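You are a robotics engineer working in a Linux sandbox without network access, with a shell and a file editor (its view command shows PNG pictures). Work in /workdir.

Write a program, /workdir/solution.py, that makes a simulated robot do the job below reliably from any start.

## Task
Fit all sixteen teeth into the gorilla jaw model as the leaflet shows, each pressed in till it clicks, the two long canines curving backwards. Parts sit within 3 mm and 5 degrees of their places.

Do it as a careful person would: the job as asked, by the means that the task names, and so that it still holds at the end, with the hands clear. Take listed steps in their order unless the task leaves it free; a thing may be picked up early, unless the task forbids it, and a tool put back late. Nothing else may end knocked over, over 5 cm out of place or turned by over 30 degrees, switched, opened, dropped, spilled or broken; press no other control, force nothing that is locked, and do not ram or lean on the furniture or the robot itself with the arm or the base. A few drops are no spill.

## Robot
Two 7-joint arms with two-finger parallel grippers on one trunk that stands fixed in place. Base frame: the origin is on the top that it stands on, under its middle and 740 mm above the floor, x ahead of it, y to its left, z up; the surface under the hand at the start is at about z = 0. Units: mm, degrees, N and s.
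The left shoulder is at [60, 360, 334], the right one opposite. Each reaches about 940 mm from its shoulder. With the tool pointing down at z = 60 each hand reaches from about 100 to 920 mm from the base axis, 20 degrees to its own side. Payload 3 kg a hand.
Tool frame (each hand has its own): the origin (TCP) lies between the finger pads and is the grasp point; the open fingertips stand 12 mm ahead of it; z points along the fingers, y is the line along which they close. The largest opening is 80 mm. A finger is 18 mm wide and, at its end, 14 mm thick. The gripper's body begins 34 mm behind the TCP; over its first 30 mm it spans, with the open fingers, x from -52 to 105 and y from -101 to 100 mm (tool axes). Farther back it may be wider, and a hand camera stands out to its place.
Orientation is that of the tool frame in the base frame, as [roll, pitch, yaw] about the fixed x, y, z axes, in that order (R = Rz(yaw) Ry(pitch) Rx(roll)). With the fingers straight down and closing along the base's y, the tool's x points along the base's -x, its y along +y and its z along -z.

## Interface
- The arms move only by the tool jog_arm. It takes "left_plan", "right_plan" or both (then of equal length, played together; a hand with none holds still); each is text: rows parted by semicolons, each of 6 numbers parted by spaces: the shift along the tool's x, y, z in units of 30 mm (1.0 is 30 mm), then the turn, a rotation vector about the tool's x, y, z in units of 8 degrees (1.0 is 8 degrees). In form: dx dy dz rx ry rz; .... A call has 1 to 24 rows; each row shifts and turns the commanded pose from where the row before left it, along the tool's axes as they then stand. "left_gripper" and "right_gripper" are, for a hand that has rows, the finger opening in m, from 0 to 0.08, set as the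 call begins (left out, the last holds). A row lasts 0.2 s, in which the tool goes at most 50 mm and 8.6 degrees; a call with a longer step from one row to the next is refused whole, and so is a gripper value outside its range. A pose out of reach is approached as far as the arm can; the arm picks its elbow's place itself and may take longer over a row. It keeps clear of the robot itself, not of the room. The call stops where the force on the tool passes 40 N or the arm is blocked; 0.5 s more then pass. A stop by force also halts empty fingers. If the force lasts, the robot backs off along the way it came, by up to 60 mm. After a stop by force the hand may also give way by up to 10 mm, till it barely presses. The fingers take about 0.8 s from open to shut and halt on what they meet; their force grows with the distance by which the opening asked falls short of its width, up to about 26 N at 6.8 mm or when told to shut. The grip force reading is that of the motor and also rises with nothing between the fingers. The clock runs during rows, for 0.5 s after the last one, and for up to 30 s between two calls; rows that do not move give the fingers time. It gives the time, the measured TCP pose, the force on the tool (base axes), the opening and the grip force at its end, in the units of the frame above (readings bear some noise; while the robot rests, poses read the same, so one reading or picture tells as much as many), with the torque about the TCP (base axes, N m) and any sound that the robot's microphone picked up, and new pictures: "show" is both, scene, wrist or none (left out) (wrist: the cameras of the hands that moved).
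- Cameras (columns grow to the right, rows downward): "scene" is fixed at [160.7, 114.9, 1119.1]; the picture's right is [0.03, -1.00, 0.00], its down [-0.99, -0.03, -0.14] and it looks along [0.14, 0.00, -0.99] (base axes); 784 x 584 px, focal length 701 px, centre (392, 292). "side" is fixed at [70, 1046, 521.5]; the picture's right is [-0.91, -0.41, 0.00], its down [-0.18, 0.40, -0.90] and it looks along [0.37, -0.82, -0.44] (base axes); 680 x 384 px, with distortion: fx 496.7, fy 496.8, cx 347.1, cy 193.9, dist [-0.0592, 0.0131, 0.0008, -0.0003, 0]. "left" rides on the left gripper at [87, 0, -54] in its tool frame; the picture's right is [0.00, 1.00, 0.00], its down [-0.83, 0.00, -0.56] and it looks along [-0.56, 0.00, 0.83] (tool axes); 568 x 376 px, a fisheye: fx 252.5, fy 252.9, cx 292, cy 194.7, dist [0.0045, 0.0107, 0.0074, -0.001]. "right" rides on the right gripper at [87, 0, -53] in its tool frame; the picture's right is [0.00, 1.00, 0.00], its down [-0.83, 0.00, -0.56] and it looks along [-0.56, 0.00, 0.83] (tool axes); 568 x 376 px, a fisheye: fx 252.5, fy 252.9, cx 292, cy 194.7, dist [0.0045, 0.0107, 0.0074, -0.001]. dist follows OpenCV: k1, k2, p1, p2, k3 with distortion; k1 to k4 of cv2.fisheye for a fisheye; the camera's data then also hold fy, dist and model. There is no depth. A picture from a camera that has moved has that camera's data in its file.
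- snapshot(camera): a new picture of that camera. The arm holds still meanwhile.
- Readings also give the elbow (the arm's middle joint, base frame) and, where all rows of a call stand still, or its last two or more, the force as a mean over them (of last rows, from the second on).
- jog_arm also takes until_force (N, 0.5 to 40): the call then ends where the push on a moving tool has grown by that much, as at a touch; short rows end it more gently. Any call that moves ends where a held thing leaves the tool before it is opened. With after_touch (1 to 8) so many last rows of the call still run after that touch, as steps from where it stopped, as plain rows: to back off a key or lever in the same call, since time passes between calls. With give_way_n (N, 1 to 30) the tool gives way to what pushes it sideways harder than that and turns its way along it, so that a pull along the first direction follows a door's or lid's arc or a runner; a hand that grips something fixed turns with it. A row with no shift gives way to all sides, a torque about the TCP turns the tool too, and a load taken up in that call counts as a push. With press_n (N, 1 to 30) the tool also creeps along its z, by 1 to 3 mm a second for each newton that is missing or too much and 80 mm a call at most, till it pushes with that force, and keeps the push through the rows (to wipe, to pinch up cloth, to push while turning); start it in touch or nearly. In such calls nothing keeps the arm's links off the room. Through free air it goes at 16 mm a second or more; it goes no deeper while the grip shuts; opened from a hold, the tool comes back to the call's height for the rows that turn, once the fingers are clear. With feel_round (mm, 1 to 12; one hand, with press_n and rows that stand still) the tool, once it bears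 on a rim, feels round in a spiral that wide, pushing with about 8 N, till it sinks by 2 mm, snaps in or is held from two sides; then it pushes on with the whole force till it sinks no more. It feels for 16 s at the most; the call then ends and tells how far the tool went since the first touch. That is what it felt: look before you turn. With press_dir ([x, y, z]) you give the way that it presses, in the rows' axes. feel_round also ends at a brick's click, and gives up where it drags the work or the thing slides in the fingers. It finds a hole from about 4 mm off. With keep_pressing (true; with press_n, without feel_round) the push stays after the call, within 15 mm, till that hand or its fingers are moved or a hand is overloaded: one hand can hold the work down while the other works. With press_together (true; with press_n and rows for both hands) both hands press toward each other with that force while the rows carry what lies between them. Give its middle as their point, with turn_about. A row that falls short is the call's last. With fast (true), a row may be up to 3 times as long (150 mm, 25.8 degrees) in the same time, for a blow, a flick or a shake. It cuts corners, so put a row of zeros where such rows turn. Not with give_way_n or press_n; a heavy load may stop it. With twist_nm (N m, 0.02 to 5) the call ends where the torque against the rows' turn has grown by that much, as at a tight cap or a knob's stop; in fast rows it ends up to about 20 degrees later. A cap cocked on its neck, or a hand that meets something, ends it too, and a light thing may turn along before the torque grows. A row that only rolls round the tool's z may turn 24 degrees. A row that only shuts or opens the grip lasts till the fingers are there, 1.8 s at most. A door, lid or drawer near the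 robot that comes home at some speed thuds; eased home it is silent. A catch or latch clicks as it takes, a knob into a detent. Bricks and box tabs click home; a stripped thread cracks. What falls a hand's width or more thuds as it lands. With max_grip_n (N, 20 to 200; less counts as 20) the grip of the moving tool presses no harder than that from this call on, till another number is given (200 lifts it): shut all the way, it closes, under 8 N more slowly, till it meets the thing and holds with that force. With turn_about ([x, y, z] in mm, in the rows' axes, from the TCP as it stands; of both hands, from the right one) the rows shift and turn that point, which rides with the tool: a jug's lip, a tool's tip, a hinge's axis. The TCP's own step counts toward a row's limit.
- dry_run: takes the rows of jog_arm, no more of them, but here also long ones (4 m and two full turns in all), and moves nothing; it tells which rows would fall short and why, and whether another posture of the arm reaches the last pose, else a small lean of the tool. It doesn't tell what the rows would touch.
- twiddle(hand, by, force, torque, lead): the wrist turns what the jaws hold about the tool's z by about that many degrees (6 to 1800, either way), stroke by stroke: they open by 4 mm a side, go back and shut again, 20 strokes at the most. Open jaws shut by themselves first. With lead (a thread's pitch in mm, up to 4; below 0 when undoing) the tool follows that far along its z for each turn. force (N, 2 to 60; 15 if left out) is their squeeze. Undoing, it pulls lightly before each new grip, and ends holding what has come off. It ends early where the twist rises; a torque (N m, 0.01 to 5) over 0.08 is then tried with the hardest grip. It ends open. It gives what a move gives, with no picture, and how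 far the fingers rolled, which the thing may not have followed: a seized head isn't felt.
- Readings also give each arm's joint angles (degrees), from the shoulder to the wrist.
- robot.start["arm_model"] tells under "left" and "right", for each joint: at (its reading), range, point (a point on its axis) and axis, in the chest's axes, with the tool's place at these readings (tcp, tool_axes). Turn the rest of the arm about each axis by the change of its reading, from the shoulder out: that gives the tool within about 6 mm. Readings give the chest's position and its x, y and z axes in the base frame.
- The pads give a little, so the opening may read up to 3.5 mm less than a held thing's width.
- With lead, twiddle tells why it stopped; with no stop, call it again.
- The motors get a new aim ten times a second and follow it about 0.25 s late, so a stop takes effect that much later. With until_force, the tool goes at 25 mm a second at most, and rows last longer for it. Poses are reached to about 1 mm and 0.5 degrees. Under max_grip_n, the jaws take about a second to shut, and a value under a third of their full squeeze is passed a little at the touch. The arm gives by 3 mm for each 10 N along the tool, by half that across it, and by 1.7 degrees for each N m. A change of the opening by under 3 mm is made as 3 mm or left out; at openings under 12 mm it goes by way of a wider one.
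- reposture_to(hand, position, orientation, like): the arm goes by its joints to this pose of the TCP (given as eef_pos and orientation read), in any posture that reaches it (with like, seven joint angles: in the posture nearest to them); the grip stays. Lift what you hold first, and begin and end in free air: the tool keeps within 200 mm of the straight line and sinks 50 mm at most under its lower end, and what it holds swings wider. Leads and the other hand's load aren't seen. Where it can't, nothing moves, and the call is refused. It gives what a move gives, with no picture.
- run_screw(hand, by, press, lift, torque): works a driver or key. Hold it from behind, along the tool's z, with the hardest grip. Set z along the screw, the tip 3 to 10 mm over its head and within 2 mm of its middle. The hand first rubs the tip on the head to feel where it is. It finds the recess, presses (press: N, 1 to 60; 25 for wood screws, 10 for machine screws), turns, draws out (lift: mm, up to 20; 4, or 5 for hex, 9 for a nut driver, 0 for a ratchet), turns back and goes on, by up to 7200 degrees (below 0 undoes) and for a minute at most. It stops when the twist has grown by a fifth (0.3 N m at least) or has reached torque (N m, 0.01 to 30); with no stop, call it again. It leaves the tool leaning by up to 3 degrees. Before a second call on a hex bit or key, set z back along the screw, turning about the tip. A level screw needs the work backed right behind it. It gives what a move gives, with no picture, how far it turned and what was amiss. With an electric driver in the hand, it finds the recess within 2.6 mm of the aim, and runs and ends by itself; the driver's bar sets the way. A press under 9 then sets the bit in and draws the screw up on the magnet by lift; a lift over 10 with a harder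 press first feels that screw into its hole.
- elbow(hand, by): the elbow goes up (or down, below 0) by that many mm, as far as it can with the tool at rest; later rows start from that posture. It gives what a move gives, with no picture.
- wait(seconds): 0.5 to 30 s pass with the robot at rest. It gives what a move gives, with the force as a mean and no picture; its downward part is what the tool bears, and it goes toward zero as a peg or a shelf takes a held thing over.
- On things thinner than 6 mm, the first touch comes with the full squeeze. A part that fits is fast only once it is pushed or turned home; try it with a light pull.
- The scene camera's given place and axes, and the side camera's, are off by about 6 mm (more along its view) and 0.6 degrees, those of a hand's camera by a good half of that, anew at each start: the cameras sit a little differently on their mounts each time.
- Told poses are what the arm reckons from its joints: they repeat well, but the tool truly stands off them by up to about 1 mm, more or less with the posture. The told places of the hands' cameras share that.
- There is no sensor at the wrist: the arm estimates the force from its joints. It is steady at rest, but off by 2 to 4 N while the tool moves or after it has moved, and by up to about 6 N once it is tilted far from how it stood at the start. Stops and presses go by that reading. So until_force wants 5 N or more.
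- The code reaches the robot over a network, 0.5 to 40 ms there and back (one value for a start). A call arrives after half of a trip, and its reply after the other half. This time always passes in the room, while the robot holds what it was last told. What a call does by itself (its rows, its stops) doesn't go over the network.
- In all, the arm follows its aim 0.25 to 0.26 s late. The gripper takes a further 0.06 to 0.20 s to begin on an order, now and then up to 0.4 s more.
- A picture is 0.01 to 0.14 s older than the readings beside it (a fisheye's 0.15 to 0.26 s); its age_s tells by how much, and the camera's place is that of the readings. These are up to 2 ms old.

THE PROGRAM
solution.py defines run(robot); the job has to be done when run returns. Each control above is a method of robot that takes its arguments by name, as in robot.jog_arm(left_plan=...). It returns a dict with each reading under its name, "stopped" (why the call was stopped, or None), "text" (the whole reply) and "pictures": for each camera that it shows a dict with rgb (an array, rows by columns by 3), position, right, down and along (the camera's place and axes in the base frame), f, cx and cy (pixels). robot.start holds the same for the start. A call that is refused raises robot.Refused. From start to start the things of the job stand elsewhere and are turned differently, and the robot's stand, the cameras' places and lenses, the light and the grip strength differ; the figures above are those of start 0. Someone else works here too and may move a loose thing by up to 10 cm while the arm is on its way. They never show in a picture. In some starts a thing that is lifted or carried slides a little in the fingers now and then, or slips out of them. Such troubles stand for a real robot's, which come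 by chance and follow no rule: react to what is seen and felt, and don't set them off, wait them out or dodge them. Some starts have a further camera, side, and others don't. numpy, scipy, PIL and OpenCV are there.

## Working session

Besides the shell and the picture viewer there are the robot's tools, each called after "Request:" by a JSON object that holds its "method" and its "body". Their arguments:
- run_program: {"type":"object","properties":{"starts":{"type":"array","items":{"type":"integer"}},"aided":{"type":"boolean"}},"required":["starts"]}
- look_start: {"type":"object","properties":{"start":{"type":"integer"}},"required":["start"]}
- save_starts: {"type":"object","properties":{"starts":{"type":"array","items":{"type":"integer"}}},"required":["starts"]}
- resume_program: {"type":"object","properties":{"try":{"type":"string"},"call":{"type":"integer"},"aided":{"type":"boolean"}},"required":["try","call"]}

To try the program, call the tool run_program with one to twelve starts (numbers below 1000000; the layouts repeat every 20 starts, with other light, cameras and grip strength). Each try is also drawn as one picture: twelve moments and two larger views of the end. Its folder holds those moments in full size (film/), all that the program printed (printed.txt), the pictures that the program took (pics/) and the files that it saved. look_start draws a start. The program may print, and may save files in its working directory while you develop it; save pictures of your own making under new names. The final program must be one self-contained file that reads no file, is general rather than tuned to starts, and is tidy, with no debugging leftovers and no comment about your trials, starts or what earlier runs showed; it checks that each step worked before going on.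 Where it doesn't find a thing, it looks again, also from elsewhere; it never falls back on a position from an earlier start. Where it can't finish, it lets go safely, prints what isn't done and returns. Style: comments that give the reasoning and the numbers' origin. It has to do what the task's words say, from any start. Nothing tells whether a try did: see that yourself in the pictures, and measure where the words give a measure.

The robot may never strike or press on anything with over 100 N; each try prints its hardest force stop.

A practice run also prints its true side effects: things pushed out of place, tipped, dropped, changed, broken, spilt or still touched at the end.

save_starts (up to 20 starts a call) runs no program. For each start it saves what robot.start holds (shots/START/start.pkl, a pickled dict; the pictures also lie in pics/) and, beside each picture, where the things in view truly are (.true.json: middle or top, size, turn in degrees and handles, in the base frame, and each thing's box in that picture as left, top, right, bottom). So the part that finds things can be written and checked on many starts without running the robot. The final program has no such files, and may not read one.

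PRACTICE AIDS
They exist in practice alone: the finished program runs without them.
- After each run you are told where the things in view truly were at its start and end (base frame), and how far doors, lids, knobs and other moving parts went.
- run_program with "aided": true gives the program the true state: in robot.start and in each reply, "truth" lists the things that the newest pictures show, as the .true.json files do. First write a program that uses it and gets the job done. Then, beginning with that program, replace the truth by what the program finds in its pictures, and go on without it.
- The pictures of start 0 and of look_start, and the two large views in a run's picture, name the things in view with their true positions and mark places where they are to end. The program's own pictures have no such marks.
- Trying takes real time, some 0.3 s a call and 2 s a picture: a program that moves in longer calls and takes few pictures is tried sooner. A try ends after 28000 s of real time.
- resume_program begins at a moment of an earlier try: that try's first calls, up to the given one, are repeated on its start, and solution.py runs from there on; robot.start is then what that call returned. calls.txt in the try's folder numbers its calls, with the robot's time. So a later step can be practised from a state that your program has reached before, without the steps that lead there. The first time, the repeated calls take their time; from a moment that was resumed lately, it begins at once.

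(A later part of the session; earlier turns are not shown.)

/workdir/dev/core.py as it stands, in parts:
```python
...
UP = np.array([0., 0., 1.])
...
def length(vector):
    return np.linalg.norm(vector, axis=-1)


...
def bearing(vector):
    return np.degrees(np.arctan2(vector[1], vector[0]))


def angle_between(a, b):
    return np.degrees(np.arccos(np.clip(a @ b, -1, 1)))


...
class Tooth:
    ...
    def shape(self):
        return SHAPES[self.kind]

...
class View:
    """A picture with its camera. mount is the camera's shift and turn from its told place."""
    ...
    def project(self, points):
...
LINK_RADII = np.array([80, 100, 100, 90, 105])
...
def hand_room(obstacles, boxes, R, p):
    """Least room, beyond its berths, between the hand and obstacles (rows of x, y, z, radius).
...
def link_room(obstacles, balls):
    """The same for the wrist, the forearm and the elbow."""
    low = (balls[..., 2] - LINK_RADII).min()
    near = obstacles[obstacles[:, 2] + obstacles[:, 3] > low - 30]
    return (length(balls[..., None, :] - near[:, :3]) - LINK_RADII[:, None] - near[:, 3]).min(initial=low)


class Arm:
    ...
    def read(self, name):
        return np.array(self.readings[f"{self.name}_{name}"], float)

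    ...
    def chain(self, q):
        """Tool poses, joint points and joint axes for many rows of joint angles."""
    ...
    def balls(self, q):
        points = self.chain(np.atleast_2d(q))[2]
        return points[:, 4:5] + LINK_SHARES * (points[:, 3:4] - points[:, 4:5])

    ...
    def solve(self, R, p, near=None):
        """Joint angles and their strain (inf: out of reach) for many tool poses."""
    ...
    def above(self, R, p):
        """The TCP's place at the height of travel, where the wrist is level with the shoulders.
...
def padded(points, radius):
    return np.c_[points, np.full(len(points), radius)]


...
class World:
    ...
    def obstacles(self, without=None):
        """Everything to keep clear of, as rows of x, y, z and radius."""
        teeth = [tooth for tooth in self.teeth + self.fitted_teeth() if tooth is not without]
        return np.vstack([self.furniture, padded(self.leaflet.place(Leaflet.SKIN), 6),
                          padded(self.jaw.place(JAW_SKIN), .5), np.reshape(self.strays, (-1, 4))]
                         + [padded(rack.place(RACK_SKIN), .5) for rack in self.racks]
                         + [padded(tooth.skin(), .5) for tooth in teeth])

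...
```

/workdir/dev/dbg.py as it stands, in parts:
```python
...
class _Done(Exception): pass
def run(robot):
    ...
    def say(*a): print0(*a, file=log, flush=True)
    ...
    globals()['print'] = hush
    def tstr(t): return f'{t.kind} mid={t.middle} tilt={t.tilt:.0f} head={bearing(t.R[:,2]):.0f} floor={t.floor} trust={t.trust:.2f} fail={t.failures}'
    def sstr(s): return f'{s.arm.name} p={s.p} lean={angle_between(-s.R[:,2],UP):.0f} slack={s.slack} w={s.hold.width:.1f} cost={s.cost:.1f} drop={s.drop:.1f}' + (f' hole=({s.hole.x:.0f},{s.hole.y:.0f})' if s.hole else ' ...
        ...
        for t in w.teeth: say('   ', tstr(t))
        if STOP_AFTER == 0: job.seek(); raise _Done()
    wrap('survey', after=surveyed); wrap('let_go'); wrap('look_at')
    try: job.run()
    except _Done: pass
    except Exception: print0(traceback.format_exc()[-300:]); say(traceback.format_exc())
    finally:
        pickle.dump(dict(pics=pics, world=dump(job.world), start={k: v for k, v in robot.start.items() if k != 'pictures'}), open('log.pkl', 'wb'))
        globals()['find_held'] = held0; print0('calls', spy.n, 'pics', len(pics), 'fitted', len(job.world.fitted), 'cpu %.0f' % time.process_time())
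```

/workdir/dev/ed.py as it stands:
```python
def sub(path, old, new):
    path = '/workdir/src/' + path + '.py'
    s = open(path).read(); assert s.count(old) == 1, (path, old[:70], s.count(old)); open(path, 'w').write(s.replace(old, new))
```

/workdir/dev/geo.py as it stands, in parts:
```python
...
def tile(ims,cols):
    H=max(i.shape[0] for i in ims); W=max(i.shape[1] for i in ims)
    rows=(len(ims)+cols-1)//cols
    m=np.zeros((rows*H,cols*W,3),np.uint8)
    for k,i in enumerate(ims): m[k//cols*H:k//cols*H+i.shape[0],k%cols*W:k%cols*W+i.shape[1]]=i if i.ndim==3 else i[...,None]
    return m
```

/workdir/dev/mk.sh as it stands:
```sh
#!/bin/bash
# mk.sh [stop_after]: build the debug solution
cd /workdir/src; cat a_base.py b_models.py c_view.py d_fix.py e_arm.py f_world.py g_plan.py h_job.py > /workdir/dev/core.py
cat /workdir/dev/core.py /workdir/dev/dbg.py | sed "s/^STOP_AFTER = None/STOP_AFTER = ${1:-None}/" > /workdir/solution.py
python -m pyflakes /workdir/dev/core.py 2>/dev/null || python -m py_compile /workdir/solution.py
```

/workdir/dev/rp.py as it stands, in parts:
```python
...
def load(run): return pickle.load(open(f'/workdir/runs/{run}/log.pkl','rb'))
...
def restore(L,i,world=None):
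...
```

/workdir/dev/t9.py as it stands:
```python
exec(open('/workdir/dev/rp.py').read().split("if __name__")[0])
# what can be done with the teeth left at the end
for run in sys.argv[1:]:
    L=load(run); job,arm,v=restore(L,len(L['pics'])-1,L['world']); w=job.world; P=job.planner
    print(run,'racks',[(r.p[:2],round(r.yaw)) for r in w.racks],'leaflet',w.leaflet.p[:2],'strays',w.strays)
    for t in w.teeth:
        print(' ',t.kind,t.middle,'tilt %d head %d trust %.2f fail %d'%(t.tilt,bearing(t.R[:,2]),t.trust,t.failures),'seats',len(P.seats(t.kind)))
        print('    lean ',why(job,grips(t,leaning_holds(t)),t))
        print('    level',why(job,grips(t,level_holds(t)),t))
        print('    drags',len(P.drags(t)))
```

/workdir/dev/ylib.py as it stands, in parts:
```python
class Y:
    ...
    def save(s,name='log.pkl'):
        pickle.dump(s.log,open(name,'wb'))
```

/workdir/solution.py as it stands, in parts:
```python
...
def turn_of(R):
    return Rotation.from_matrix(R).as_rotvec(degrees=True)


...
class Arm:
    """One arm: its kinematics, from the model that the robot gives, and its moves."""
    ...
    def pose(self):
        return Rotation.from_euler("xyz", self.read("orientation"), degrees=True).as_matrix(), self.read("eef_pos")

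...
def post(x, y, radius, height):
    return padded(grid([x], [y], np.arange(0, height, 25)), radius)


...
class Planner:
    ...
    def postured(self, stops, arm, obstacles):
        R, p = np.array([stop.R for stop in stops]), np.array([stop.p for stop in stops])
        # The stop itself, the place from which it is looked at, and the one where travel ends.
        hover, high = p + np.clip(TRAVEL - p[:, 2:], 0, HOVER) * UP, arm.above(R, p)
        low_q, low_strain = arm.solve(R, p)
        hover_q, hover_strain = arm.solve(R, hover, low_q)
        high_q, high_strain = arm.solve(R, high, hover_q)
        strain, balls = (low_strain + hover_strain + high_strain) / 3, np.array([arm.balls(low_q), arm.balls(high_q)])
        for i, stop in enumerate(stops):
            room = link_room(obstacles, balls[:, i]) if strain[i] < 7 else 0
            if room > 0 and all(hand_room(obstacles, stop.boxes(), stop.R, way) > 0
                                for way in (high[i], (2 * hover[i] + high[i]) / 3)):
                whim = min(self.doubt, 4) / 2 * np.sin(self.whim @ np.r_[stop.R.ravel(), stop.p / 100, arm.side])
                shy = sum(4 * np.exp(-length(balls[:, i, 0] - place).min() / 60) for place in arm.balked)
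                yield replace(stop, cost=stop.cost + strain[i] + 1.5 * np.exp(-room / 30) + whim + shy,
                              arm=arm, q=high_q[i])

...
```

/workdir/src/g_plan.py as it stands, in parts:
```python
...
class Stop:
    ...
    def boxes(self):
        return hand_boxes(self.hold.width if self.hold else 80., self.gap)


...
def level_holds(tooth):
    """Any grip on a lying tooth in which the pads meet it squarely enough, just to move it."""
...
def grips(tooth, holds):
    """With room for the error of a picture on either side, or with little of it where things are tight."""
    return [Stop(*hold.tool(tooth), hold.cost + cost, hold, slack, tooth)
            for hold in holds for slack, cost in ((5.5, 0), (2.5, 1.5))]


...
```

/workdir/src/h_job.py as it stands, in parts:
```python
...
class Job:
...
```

```bash
cd /workdir; cat > dev/t14.py <<'EOF'
exec(open('/workdir/dev/rp.py').read().split("if __name__")[0])
ims=[]
for s,cam in ((0,'scene'),(5,'scene'),(0,'side'),(3,'scene')):
    st=pickle.load(open(f'/workdir/shots/{s}/start.pkl','rb'))
    class Rb: start=st
    job=Job(Rb()); v=View(st['pictures'][cam]); im=v.rgb.copy()
    for a in job.arms:
        q=a.read('joint angles'); R,p,pts,ax=a.chain(q[None]); B=a.balls(q)[0]
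        for b,r in zip(B,LINK_RADII):
            u=v.project(b); cv2.circle(im,(int(u[0]),int(u[1])),int(r*v.focal[0]/((b-v.p)@v.R[:,2])),(255,0,0),1)
        for k in (-130,-100,100,130):
            u=v.project(pts[0,4]+k*ax[0,5]); cv2.circle(im,(int(u[0]),int(u[1])),3,(0,0,255) if k>0 else (255,255,0),-1)
    ims.append(cv2.copyMakeBorder(im,0,584-im.shape[0],0,784-im.shape[1],cv2.BORDER_CONSTANT))
geo.save('/workdir/v/o.png',geo.tile(ims,2))
EOF
python dev/t14.py
```

```text
(no output)
```

View /workdir/v/o.png

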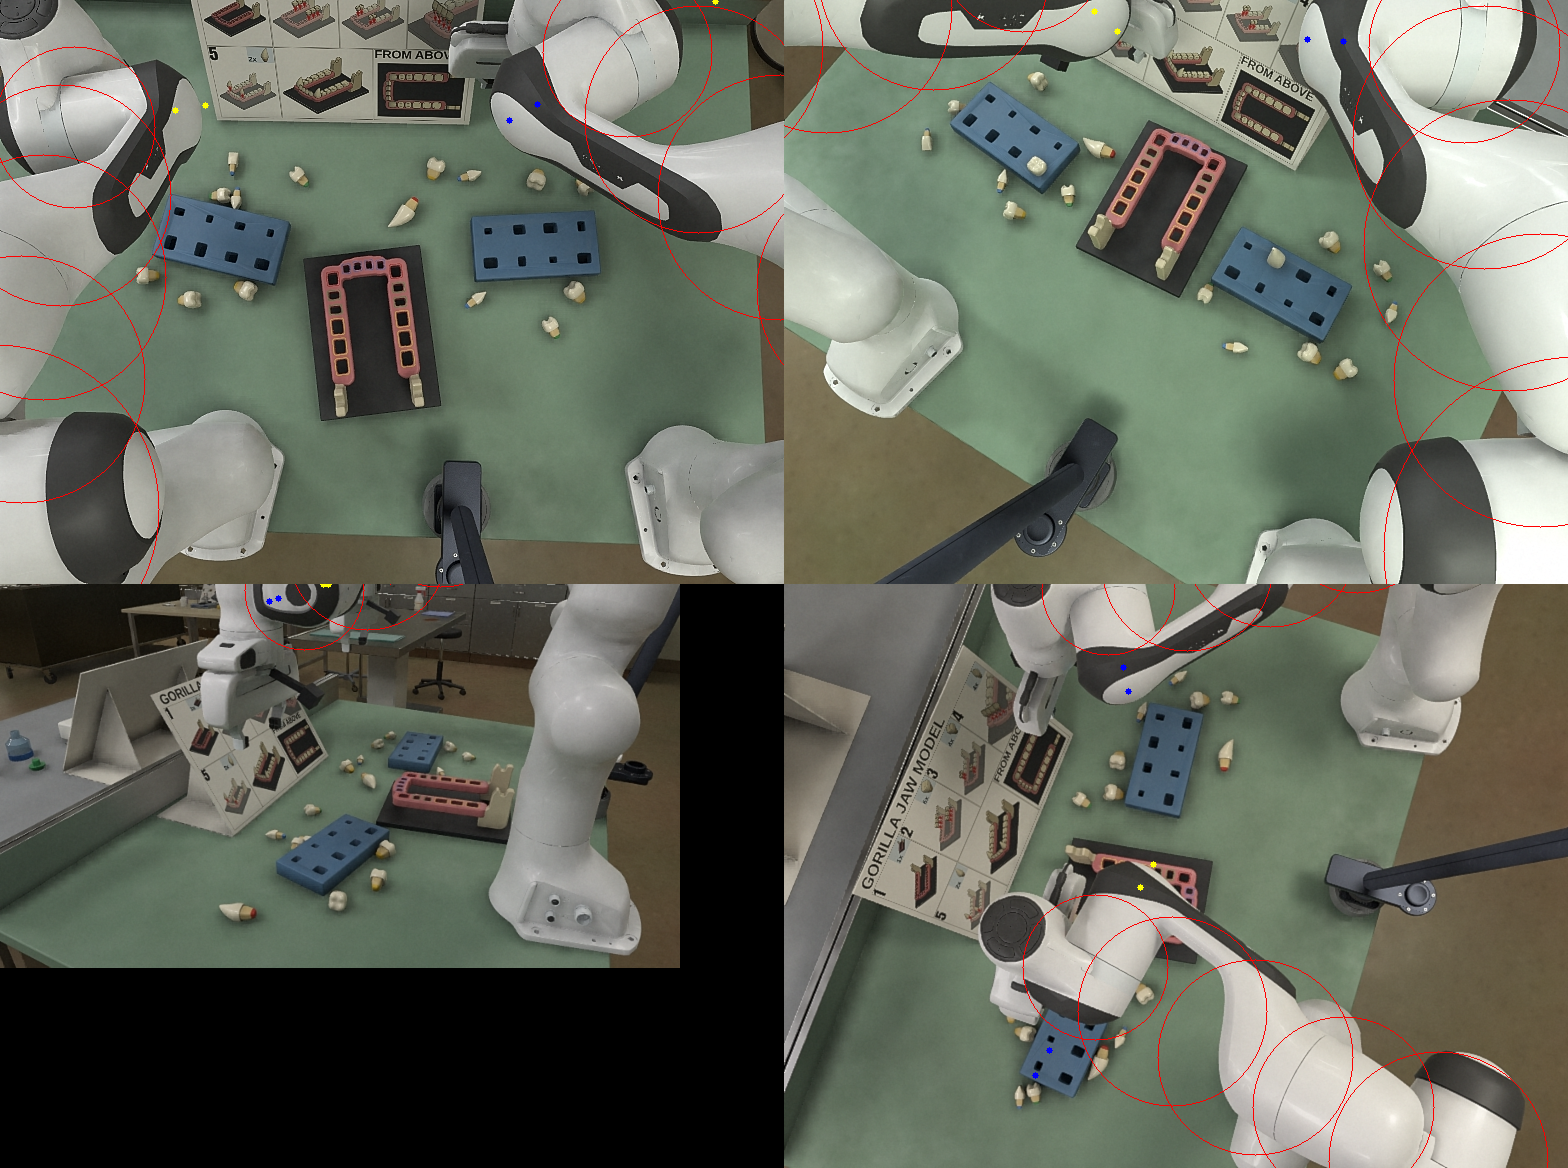

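```bash
cd /workdir; cat > dev/t15.py <<'EOF'
exec(open('/workdir/dev/rp.py').read().split("if __name__")[0])
L=load('019_start16'); job,arm,v=restore(L,len(L['pics'])-1,L['world']); w=job.world; P=job.planner; t=w.teeth[0]
l,a=job.arms; ob=w.obstacles(t); st=[s for s in grips(t,level_holds(t)) if hand_room(ob,s.boxes(),s.R,s.p)>0 and s.slack>5]
ax=l.chain(l.rest.q[None])[3][0,1]; print('rest q',l.rest.q,ax); caps=padded(l.shoulder+np.outer([-70,0,70],ax),62)
for s in st:
    out=[]; q=None
    for p in (s.p,s.p+50*UP,a.above(s.R,s.p)):
        q,c=a.solve(s.R[None],p[None],q); B=a.balls(q)[0]
        out.append('w%.0f b%.0f caps %.0f hand %.0f'%(length(B[0]-l.shoulder),length(B[1]-l.shoulder),link_room(caps,B),hand_room(caps,s.boxes(),s.R,p)))
    print('lean %.0f dir %.0f cost %.1f strain %.1f'%(angle_between(-s.R[:,2],UP),bearing(-s.R[:,2]),s.cost,c[0]),' | '.join(out))
EOF
python dev/t15.py
```

```text
rest q [-39.1 -23.4  -0.  143.3   0.   60.1 -39.1] [-0.6  0.8  0. ]
lean 45 dir -43 cost 3.8 strain 0.3 w253 b188 caps 10 hand 20 | w234 b171 caps -16 hand 20 | w311 b265 caps 76 hand 20
lean 45 dir -43 cost 3.1 strain 0.3 w250 b184 caps 7 hand 20 | w231 b167 caps -20 hand 20 | w310 b264 caps 76 hand 20
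lean 45 dir -33 cost 4.3 strain 0.2 w267 b197 caps 20 hand 20 | w249 b182 caps -3 hand 20 | w319 b270 caps 84 hand 20
lean 45 dir -33 cost 3.2 strain 0.2 w264 b194 caps 17 hand 20 | w245 b178 caps -7 hand 20 | w319 b270 caps 84 hand 20
lean 45 dir -33 cost 2.6 strain 0.2 w261 b190 caps 14 hand 20 | w242 b174 caps -10 hand 20 | w319 b270 caps 84 hand 20
lean 45 dir -33 cost 3.1 strain 0.2 w258 b187 caps 11 hand 20 | w238 b170 caps -14 hand 20 | w319 b269 caps 84 hand 20
lean 45 dir -23 cost 4.8 strain 0.2 w278 b205 caps 30 hand 20 | w260 b191 caps 9 hand 20 | w327 b275 caps 92 hand 20
lean 45 dir -23 cost 3.7 strain 0.2 w275 b202 caps 27 hand 20 | w256 b187 caps 6 hand 20 | w327 b275 caps 92 hand 20
lean 45 dir -23 cost 3.2 strain 0.2 w272 b198 caps 24 hand 20 | w253 b183 caps 2 hand 20 | w327 b274 caps 92 hand 20
lean 45 dir -23 cost 2.7 strain 0.2 w268 b195 caps 21 hand 20 | w249 b179 caps -2 hand 20 | w326 b274 caps 92 hand 20
lean 45 dir -13 cost 3.6 strain 0.2 w279 b205 caps 33 hand 20 | w261 b190 caps 13 hand 20 | w333 b278 caps 99 hand 20
lean 45 dir -13 cost 3.2 strain 0.2 w276 b201 caps 30 hand 20 | w258 b187 caps 9 hand 20 | w333 b278 caps 99 hand 20
lean 45 dir -13 cost 2.7 strain 0.2 w273 b198 caps 27 hand 20 | w254 b183 caps 5 hand 20 | w333 b278 caps 99 hand 20
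lean 45 dir -3 cost 4.9 strain 0.3 w289 b213 caps 39 hand 20 | w271 b199 caps 27 hand 20 | w338 b281 caps 102 hand 20
lean 45 dir -3 cost 3.5 strain 0.2 w279 b202 caps 29 hand 20 | w260 b188 caps 15 hand 20 | w338 b281 caps 103 hand 20
lean 45 dir -3 cost 3.4 strain 0.2 w275 b198 caps 26 hand 20 | w257 b184 caps 11 hand 20 | w338 b281 caps 103 hand 20
lean 45 dir 7 cost 4.5 strain inf w280 b201 caps 29 hand 20 | w261 b187 caps 15 hand 20 | w342 b280 caps 99 hand 20
lean 45 dir 17 cost 5.6 strain inf w287 b204 caps 38 hand 20 | w271 b193 caps 21 hand 20 | w334 b267 caps 85 hand 20
lean 45 dir 17 cost 5.3 strain inf w284 b201 caps 36 hand 20 | w263 b185 caps 14 hand 20 | w333 b266 caps 88 hand 20
lean 45 dir 27 cost 2.8 strain inf w267 b182 caps 19 hand 20 | w252 b172 caps 3 hand 20 | w326 b255 caps 73 hand 20
```

```bash
cd /workdir; python - <<'EOF'
import sys; sys.path.insert(0,'/workdir/dev')
from ed import sub
sub('g_plan','''            column = post(*other.shoulder[:2], 75, 600)
            self.parked[arm] = np.vstack([np.c_[other.balls(other.rest.q)[0], LINK_RADII - 15], hand, column,
                                          np.r_[other.shoulder, 165]])  # the robot keeps a wrist 240 mm from it
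''','''            # Its shoulder is a drum 260 mm long, on the second joint's axis.
            drum = padded(other.shoulder + np.outer([-70, -35, 35, 70], other.chain(other.rest.q[None])[3][0, 1]), 65)
            self.parked[arm] = np.vstack([np.c_[other.balls(other.rest.q)[0], LINK_RADII - 15], hand, drum,
                                          post(*other.shoulder[:2], 75, 600)])
''')
sub('g_plan','''        strain, balls = (low_strain + hover_strain + high_strain) / 3, np.array([arm.balls(low_q), arm.balls(high_q)])
''','''        strain = (low_strain + hover_strain + high_strain) / 3
        balls = np.array([arm.balls(q) for q in (low_q, hover_q, high_q)])
''')
EOF
bash dev/mk.sh; python dev/t9.py 019_start16; sed -i "s/^FIRST = None/FIRST = [('incisor', (180, 348), 3), ('canine', (248, 351), 2)]/" solution.py
```

```text
019_start16 racks [(array([407.1, 248.8]), 83), (array([ 407.3, -268.1]), 95)] leaflet [600.8  -5.6] strays []
  incisor [178.2 345.5   8.5] tilt 94 head -112 trust 1.38 fail 0 seats 8
    lean  n=14 room=0 (max -67.7)
    level n=828 room=40 (max 19.5) | l: ik 10 hover 0 high 0 strain 0 link 0 park 0 hand 0 | r: ik 34 hover 34 high 32 strain 32 link 32 park 32 hand 32
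    drags 5
```

Request:
{"method": "run_program", "body": {"starts": [16], "aided": true}}

```text
start 16: the program ran to its end; ended at 246 s after 111 calls; force stops 0; side effects: none; picture: runs/020_start16/film.png
truly, at the start (base frame, mm): gorilla jaw model middle [354.0, -12.0, 47.0], turned 91.0 degrees; molar tooth middle [449.0, 361.0, 11.0], turned -143.0 degrees; incisor tooth middle [496.0, 250.0, 7.0], turned 134.0 degrees; canine tooth middle [248.0, 351.0, 11.0], turned -147.0 degrees; premolar tooth middle [509.0, 284.0, 10.0], turned -42.0 degrees; molar tooth middle [451.0, 112.0, 12.0], turned -42.0 degrees; incisor tooth middle [180.0, 348.0, 9.0], turned -23.0 degrees; molar tooth middle [276.0, 158.0, 12.0], turned -137.0 degrees; premolar tooth middle [481.0, 174.0, 10.0], turned -95.0 degrees; molar tooth middle [335.0, -321.0, 11.0], turned 112.0 degrees; premolar tooth middle [535.0, -183.0, 10.0], turned 55.0 degrees; incisor tooth middle [472.0, -169.0, 7.0], turned -96.0 degrees; molar tooth middle [435.0, -413.0, 11.0], turned 96.0 degrees; premolar tooth middle [295.0, -371.0, 10.0], turned -27.0 degrees; canine tooth middle [291.0, -275.0, 11.0], turned 138.0 degrees; molar tooth middle [301.0, -180.0, 11.0], turned 108.0 degrees
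truly, at the end (base frame, mm): gorilla jaw model middle [354.0, -12.0, 47.0], turned 91.0 degrees; molar tooth middle [449.0, 361.0, 11.0], turned -143.0 degrees; incisor tooth middle [496.0, 250.0, 7.0], turned 134.0 degrees; canine tooth middle [268.0, 411.0, 14.0], turned 168.0 degrees; premolar tooth middle [509.0, 284.0, 10.0], turned -42.0 degrees; molar tooth middle [451.0, 112.0, 12.0], turned -42.0 degrees; incisor tooth middle [180.0, 348.0, 9.0], turned -23.0 degrees; molar tooth middle [276.0, 158.0, 12.0], turned -137.0 degrees; premolar tooth middle [481.0, 174.0, 10.0], turned -95.0 degrees; molar tooth middle [335.0, -321.0, 11.0], turned 112.0 degrees; premolar tooth middle [535.0, -183.0, 10.0], turned 55.0 degrees; incisor tooth middle [472.0, -169.0, 7.0], turned -96.0 degrees; molar tooth middle [435.0, -413.0, 11.0], turned 96.0 degrees; premolar tooth middle [295.0, -371.0, 10.0], turned -27.0 degrees; canine tooth middle [291.0, -275.0, 11.0], turned 138.0 degrees; molar tooth middle [301.0, -180.0, 11.0], turned 108.0 degrees
from close by, there is no room to take the incisor
the right arm didn't get to its aim
the right arm didn't get to its aim
the tooth slipped out
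calls 111 pics 23 fitted 0 cpu 122 MB 342
```

```bash
cd /workdir; sed -n '/^==/,$p' runs/020_start16/log.txt | cut -c1-250; tail -42 runs/020_start16/calls.txt | tr '\n' ';'
```

```text
== drag incisor mid=[179.6 344.7   7.7] tilt=87 head=-108 floor=0.0 trust=0.71 fail=1 t=84 cpu=28 MB=308
   [63] reposture_to left p=[574.1 380.6 307.1] F=[ 0.6 -0.1 -0.8] gap=80.0 heard=None stop=None
   [64] reposture_to left p=[379.3 620.2 329.3] F=[ 0.7 -1.7  1.3] gap=80.0 heard=None stop=None
   [65] reposture_to right p=[ 615.7 -181.4  279.6] F=[-1.2 -1.5 -1.8] gap=80.0 heard=None stop=None
   [66] reposture_to right p=[269.7 306.1 144.8] F=[-1.   0.5 -0.9] gap=80.0 heard=None stop=None
   [67] jog_arm right p=[177.6 324.7  80.6] F=[ 0.7 -0.2 -1.4] gap=80.0 heard=None stop=None
   [68] pic 18 right
!! SETBACK advance from close by, there is no room to take the incisor
== shift incisor mid=[177.9 345.4   8.5] tilt=92 head=-113 floor=0.0 trust=1.43 fail=2 t=114 cpu=69 MB=308
   [73] pic 19 right
!! SETBACK advance the right arm didn't get to its aim
== shift incisor mid=[178.5 345.7   8.4] tilt=93 head=-113 floor=0.0 trust=1.54 fail=3 t=153 cpu=110 MB=308
   [80] pic 20 right
!! SETBACK advance the right arm didn't get to its aim
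== shift canine mid=[252.4 352.3  12.1] tilt=96 head=-175 floor=0.0 trust=0.97 fail=1 t=192 cpu=117 MB=308
   [89] pic 21 left
  took canine mid=[251.6 351.9  12.5] tilt=95 head=-175 floor=0.0 trust=1.54 fail=1 left p=[251.6 351.9  22.7] lean=45 slack=5.5 w=26.0 cost=4.8 drop=0.0 gap 24.9  | err=[-0.9  0.5  1.1] true c tilt=96
   [97] jog_arm left p=[379.7 449.4  38.6] F=[-0.4 -0.4 -0.9] gap=0.0 heard=None stop=stopped in row 2 (left hand): the held thing left the tool; the commanded pose is now the measured one
== stand_up canine mid=[380.  450.   12.1] tilt=96 head=95 floor=0.0 trust=0.50 fail=2 t=226 cpu=122 MB=308
   [106] pic 22 left
  took canine mid=[380.7 447.6  12.4] tilt=96 head=108 floor=0.0 trust=1.52 fail=2 left p=[379.8 450.5  16.5] lean=45 slack=5.5 w=26.0 cost=6.7 drop=0.0 gap 25.1  | err=[-0.7 -0.1  0.9] true c tilt=96
   [111] reposture_to left p=[372.  407.8 158.6] F=[-0.8 -0.6  2.3] gap=0.0 heard=thud stop=stopped (left hand): the held thing left the tool; the commanded pose is now the measured one
!! SETBACK advance the tooth slipped out
70 146.0 s jog_arm;71 147.2 s reposture_to;72 149.1 s jog_arm;73 149.1 s snapshot;74 151.9 s jog_arm;75 153.1 s jog_arm;76 184.0 s jog_arm;77 185.3 s jog_arm;78 186.1 s reposture_to;79 188.0 s jog_arm;80 188.1 s snapshot;81 190.8 s jog_arm;82 191.9 s jog_arm;83 198.9 s jog_arm;84 200.2 s jog_arm;85 202.3 s reposture_to;86 204.5 s reposture_to;87 206.4 s reposture_to;88 208.2 s jog_arm;89 208.2 s snapshot;90 212.2 s jog_arm;91 214.8 s jog_arm;92 216.7 s jog_arm;93 217.7 s jog_arm;94 218.8 s jog_arm;95 221.1 s reposture_to;96 222.2 s jog_arm;97 224.0 s jog_arm;98 225.9 s jog_arm;99 228.4 s jog_arm;100 229.3 s jog_arm;101 230.2 s reposture_to;102 232.2 s reposture_to;103 234.2 s reposture_to;104 235.1 s reposture_to;105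 236.8 s jog_arm;106 236.8 s snapshot;107 239.4 s jog_arm;108 241.9 s jog_arm;109 243.8 s jog_arm;110 245.4 s jog_arm;111 246.5 s reposture_to;
```

```bash
cd /workdir; python - <<'EOF'
s=open('/workdir/dev/dbg.py').read()
s=s.replace("    def tstr(t):","""    confirm0 = Arm.confirm
    def confirm(a, reply):
        aim = a.aim
        try: confirm0(a, reply)
        except Setback:
            say('  SHORT', spy.n, a.name, 'aim', aim[1], 'is', a.pose()[1], 'turn', turn_of(a.pose()[0].T @ aim[0]), 'q', a.read('joint angles'), '|', reply['text'][:420].replace('\\n', ' ')); raise
    Arm.confirm = confirm
    def tstr(t):""")
s=s.replace("globals()['find_held'] = held0;","globals()['find_held'] = held0; Arm.confirm = confirm0;")
open('/workdir/dev/dbg.py','w').write(s)
EOF
bash dev/mk.sh; sed -i "s/^FIRST = None/FIRST = [('incisor', (180, 348), 3)]/" solution.py
```

```text
(no output)
```

Request:
{"method": "run_program", "body": {"starts": [16], "aided": true}}

```text
start 16: the program ran to its end; ended at 165 s after 80 calls; force stops 0; side effects: none; picture: runs/021_start16/film.png
truly, at the start (base frame, mm): gorilla jaw model middle [354.0, -12.0, 47.0], turned 91.0 degrees; molar tooth middle [449.0, 361.0, 11.0], turned -143.0 degrees; incisor tooth middle [496.0, 250.0, 7.0], turned 134.0 degrees; canine tooth middle [248.0, 351.0, 11.0], turned -147.0 degrees; premolar tooth middle [509.0, 284.0, 10.0], turned -42.0 degrees; molar tooth middle [451.0, 112.0, 12.0], turned -42.0 degrees; incisor tooth middle [180.0, 348.0, 9.0], turned -23.0 degrees; molar tooth middle [276.0, 158.0, 12.0], turned -137.0 degrees; premolar tooth middle [481.0, 174.0, 10.0], turned -95.0 degrees; molar tooth middle [335.0, -321.0, 11.0], turned 112.0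 degrees; premolar tooth middle [535.0, -183.0, 10.0], turned 55.0 degrees; incisor tooth middle [472.0, -169.0, 7.0], turned -96.0 degrees; molar tooth middle [435.0, -413.0, 11.0], turned 96.0 degrees; premolar tooth middle [295.0, -371.0, 10.0], turned -27.0 degrees; canine tooth middle [291.0, -275.0, 11.0], turned 138.0 degrees; molar tooth middle [301.0, -180.0, 11.0], turned 108.0 degrees
truly, at the end (base frame, mm): gorilla jaw model middle [354.0, -12.0, 47.0], turned 91.0 degrees; molar tooth middle [449.0, 361.0, 11.0], turned -143.0 degrees; incisor tooth middle [496.0, 250.0, 7.0], turned 134.0 degrees; canine tooth middle [248.0, 351.0, 11.0], turned -147.0 degrees; premolar tooth middle [509.0, 284.0, 10.0], turned -42.0 degrees; molar tooth middle [451.0, 112.0, 12.0], turned -42.0 degrees; incisor tooth middle [180.0, 348.0, 9.0], turned -23.0 degrees; molar tooth middle [276.0, 158.0, 12.0], turned -137.0 degrees; premolar tooth middle [481.0, 174.0, 10.0], turned -95.0 degrees; molar tooth middle [335.0, -321.0, 11.0], turned 112.0 degrees; premolar tooth middle [535.0, -183.0, 10.0], turned 55.0 degrees; incisor tooth middle [472.0, -169.0, 7.0], turned -96.0 degrees; molar tooth middle [435.0, -413.0, 11.0], turned 96.0 degrees; premolar tooth middle [295.0, -371.0, 10.0], turned -27.0 degrees; canine tooth middle [291.0, -275.0, 11.0], turned 138.0 degrees; molar tooth middle [301.0, -180.0, 11.0], turned 108.0 degrees
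from close by, there is no room to take the incisor
from close by, there is no room to take the incisor
the right arm didn't get to its aim
calls 80 pics 21 fitted 0 cpu 75 MB 341
```

```bash
cd /workdir; ls runs | tail -5; grep SHORT runs/021_start16/log.txt | head -20; wc -l src/*.py
```

```text
019_start27
019_start28
019_start32
020_start16
021_start16
  SHORT 80 right aim [190.1 344.2  16.7] is [190.3 344.   51.4] turn [-0.1  0.1  0.2] q [61.8 54.4 12.3 83.5 46.7 51.8 58.9] | time_s: 165.4 left_eef_pos: [380.5, 618.8, 329.6] left_orientation: [-179.9, 0.0, -180.0] left_contact_force: [1.9, -1.4, 0.3] left_moment: [0.23, 0.5, 0.01] left_finger_gap: 80.0 left_gripper_force: 0.1 left_joint angles: [-37.6, -23.4, -1.3, 143.3, -0.5, 60.1, -38.5] left_elbow: [18.9, 330.9, 657.0] right_eef_pos: [190.3, 344.0, 51.4] right_orientation: [179.9, -44.9, 157.3] right_contact_force: [1.6, -1.8, -2.5] r
    84 src/a_base.py
   163 src/b_models.py
   363 src/c_view.py
   153 src/d_fix.py
   240 src/e_arm.py
   146 src/f_world.py
   333 src/g_plan.py
   448 src/h_job.py
  1930 total
```

```bash
cd /workdir; cat runs/021_start16/log.txt | head -120 | cut -c1-260
```

```text
   [6] pic 0 scene
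   [10] pic 1 left
   [13] pic 2 left
   [16] pic 3 left
   [19] pic 4 left
   [22] pic 5 left
   [25] pic 6 left
   [28] pic 7 left
   [31] pic 8 left
   [36] pic 9 right
   [39] pic 10 right
   [42] pic 11 right
   [45] pic 12 right
   [48] pic 13 right
   [51] pic 14 right
   [54] pic 15 right
   [57] pic 16 right
   [62] pic 17 left
survey: jaw [354.2 -11.7   0.3] 91.25818639578364 mounts [array([-0.6, -6. ,  2. , -0.1, -0. ,  0.2]), array([ 2.6,  1.1, -0.7, -0.1, -0.2,  0.1])] holes ['iMpCimpm', 'PMMICPIM'] strays 0
    molar mid=[ 302.  -184.9   13.5] tilt=67 head=-74 floor=0.0 trust=0.82 fail=0
    incisor mid=[493.1 251.9   7.7] tilt=85 head=156 floor=0.0 trust=0.70 fail=0
    incisor mid=[179.6 344.6   7.7] tilt=88 head=-109 floor=0.0 trust=0.71 fail=0
    molar mid=[447.2 107.2  14.5] tilt=69 head=-131 floor=0.0 trust=0.92 fail=0
    premolar mid=[476.1 174.6  10.5] tilt=77 head=176 floor=0.0 trust=0.95 fail=0
    molar mid=[272.2 162.4  14.6] tilt=70 head=133 floor=0.0 trust=0.94 fail=0
    canine mid=[252.4 352.   12.1] tilt=97 head=-175 floor=0.0 trust=0.97 fail=0
    molar mid=[453.3 364.2  13.6] tilt=66 head=34 floor=0.0 trust=0.76 fail=0
    premolar mid=[505.3 280.1  10.6] tilt=78 head=-132 floor=0.0 trust=0.74 fail=0
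    canine mid=[ 293.1 -278.9   11.9] tilt=97 head=111 floor=0.0 trust=0.87 fail=0
    incisor mid=[ 472.9 -166.     7.5] tilt=86 head=63 floor=0.0 trust=0.95 fail=0
    premolar mid=[ 538.8 -185.3   10.7] tilt=78 head=-34 floor=0.0 trust=0.89 fail=0
    molar mid=[ 336.9 -326.1   13.6] tilt=66 head=-69 floor=0.0 trust=0.77 fail=0
    premolar mid=[ 292.8 -375.2   10.6] tilt=78 head=-116 floor=0.0 trust=0.96 fail=0
    molar mid=[ 435.3 -418.6   13.6] tilt=65 head=-86 floor=0.0 trust=0.82 fail=0
    incisor mid=[ 481.6 -415.2    7.6] tilt=86 head=149 floor=0.0 trust=0.95 fail=0
== drag incisor mid=[179.6 344.6   7.7] tilt=88 head=-109 floor=0.0 trust=0.71 fail=1 t=86 cpu=28 MB=337
   [63] reposture_to left p=[576.  378.6 306.3] F=[ 2.1 -2.7  0.2] gap=80.0 heard=None stop=None
   [64] reposture_to left p=[380.2 619.2 329.7] F=[ 2.1 -1.9  1.3] gap=80.0 heard=None stop=None
   [65] reposture_to right p=[ 616.  -181.5  280.6] F=[-2.2 -0.7 -2.2] gap=80.0 heard=None stop=None
   [66] reposture_to right p=[269.2 305.9 145.3] F=[ 0.5  0.6 -3.5] gap=80.0 heard=None stop=None
   [67] jog_arm right p=[178.1 324.8  80.8] F=[-1.1  0.4 -2.6] gap=80.0 heard=None stop=None
   [68] pic 18 right
!! SETBACK advance from close by, there is no room to take the incisor
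== shift incisor mid=[177.7 345.4   8.6] tilt=92 head=-113 floor=0.0 trust=1.43 fail=2 t=116 cpu=33 MB=337
   [73] pic 19 right
!! SETBACK advance from close by, there is no room to take the incisor
== shift incisor mid=[177.9 346.    8.5] tilt=93 head=-113 floor=0.0 trust=1.55 fail=3 t=126 cpu=74 MB=337
   [78] pic 20 right
  SHORT 80 right aim [190.1 344.2  16.7] is [190.3 344.   51.4] turn [-0.1  0.1  0.2] q [61.8 54.4 12.3 83.5 46.7 51.8 58.9] | time_s: 165.4 left_eef_pos: [380.5, 618.8, 329.6] left_orientation: [-179.9, 0.0, -180.0] left_contact_force: [1.9, -1.4, 0.3] left_m
!! SETBACK advance the right arm didn't get to its aim
```

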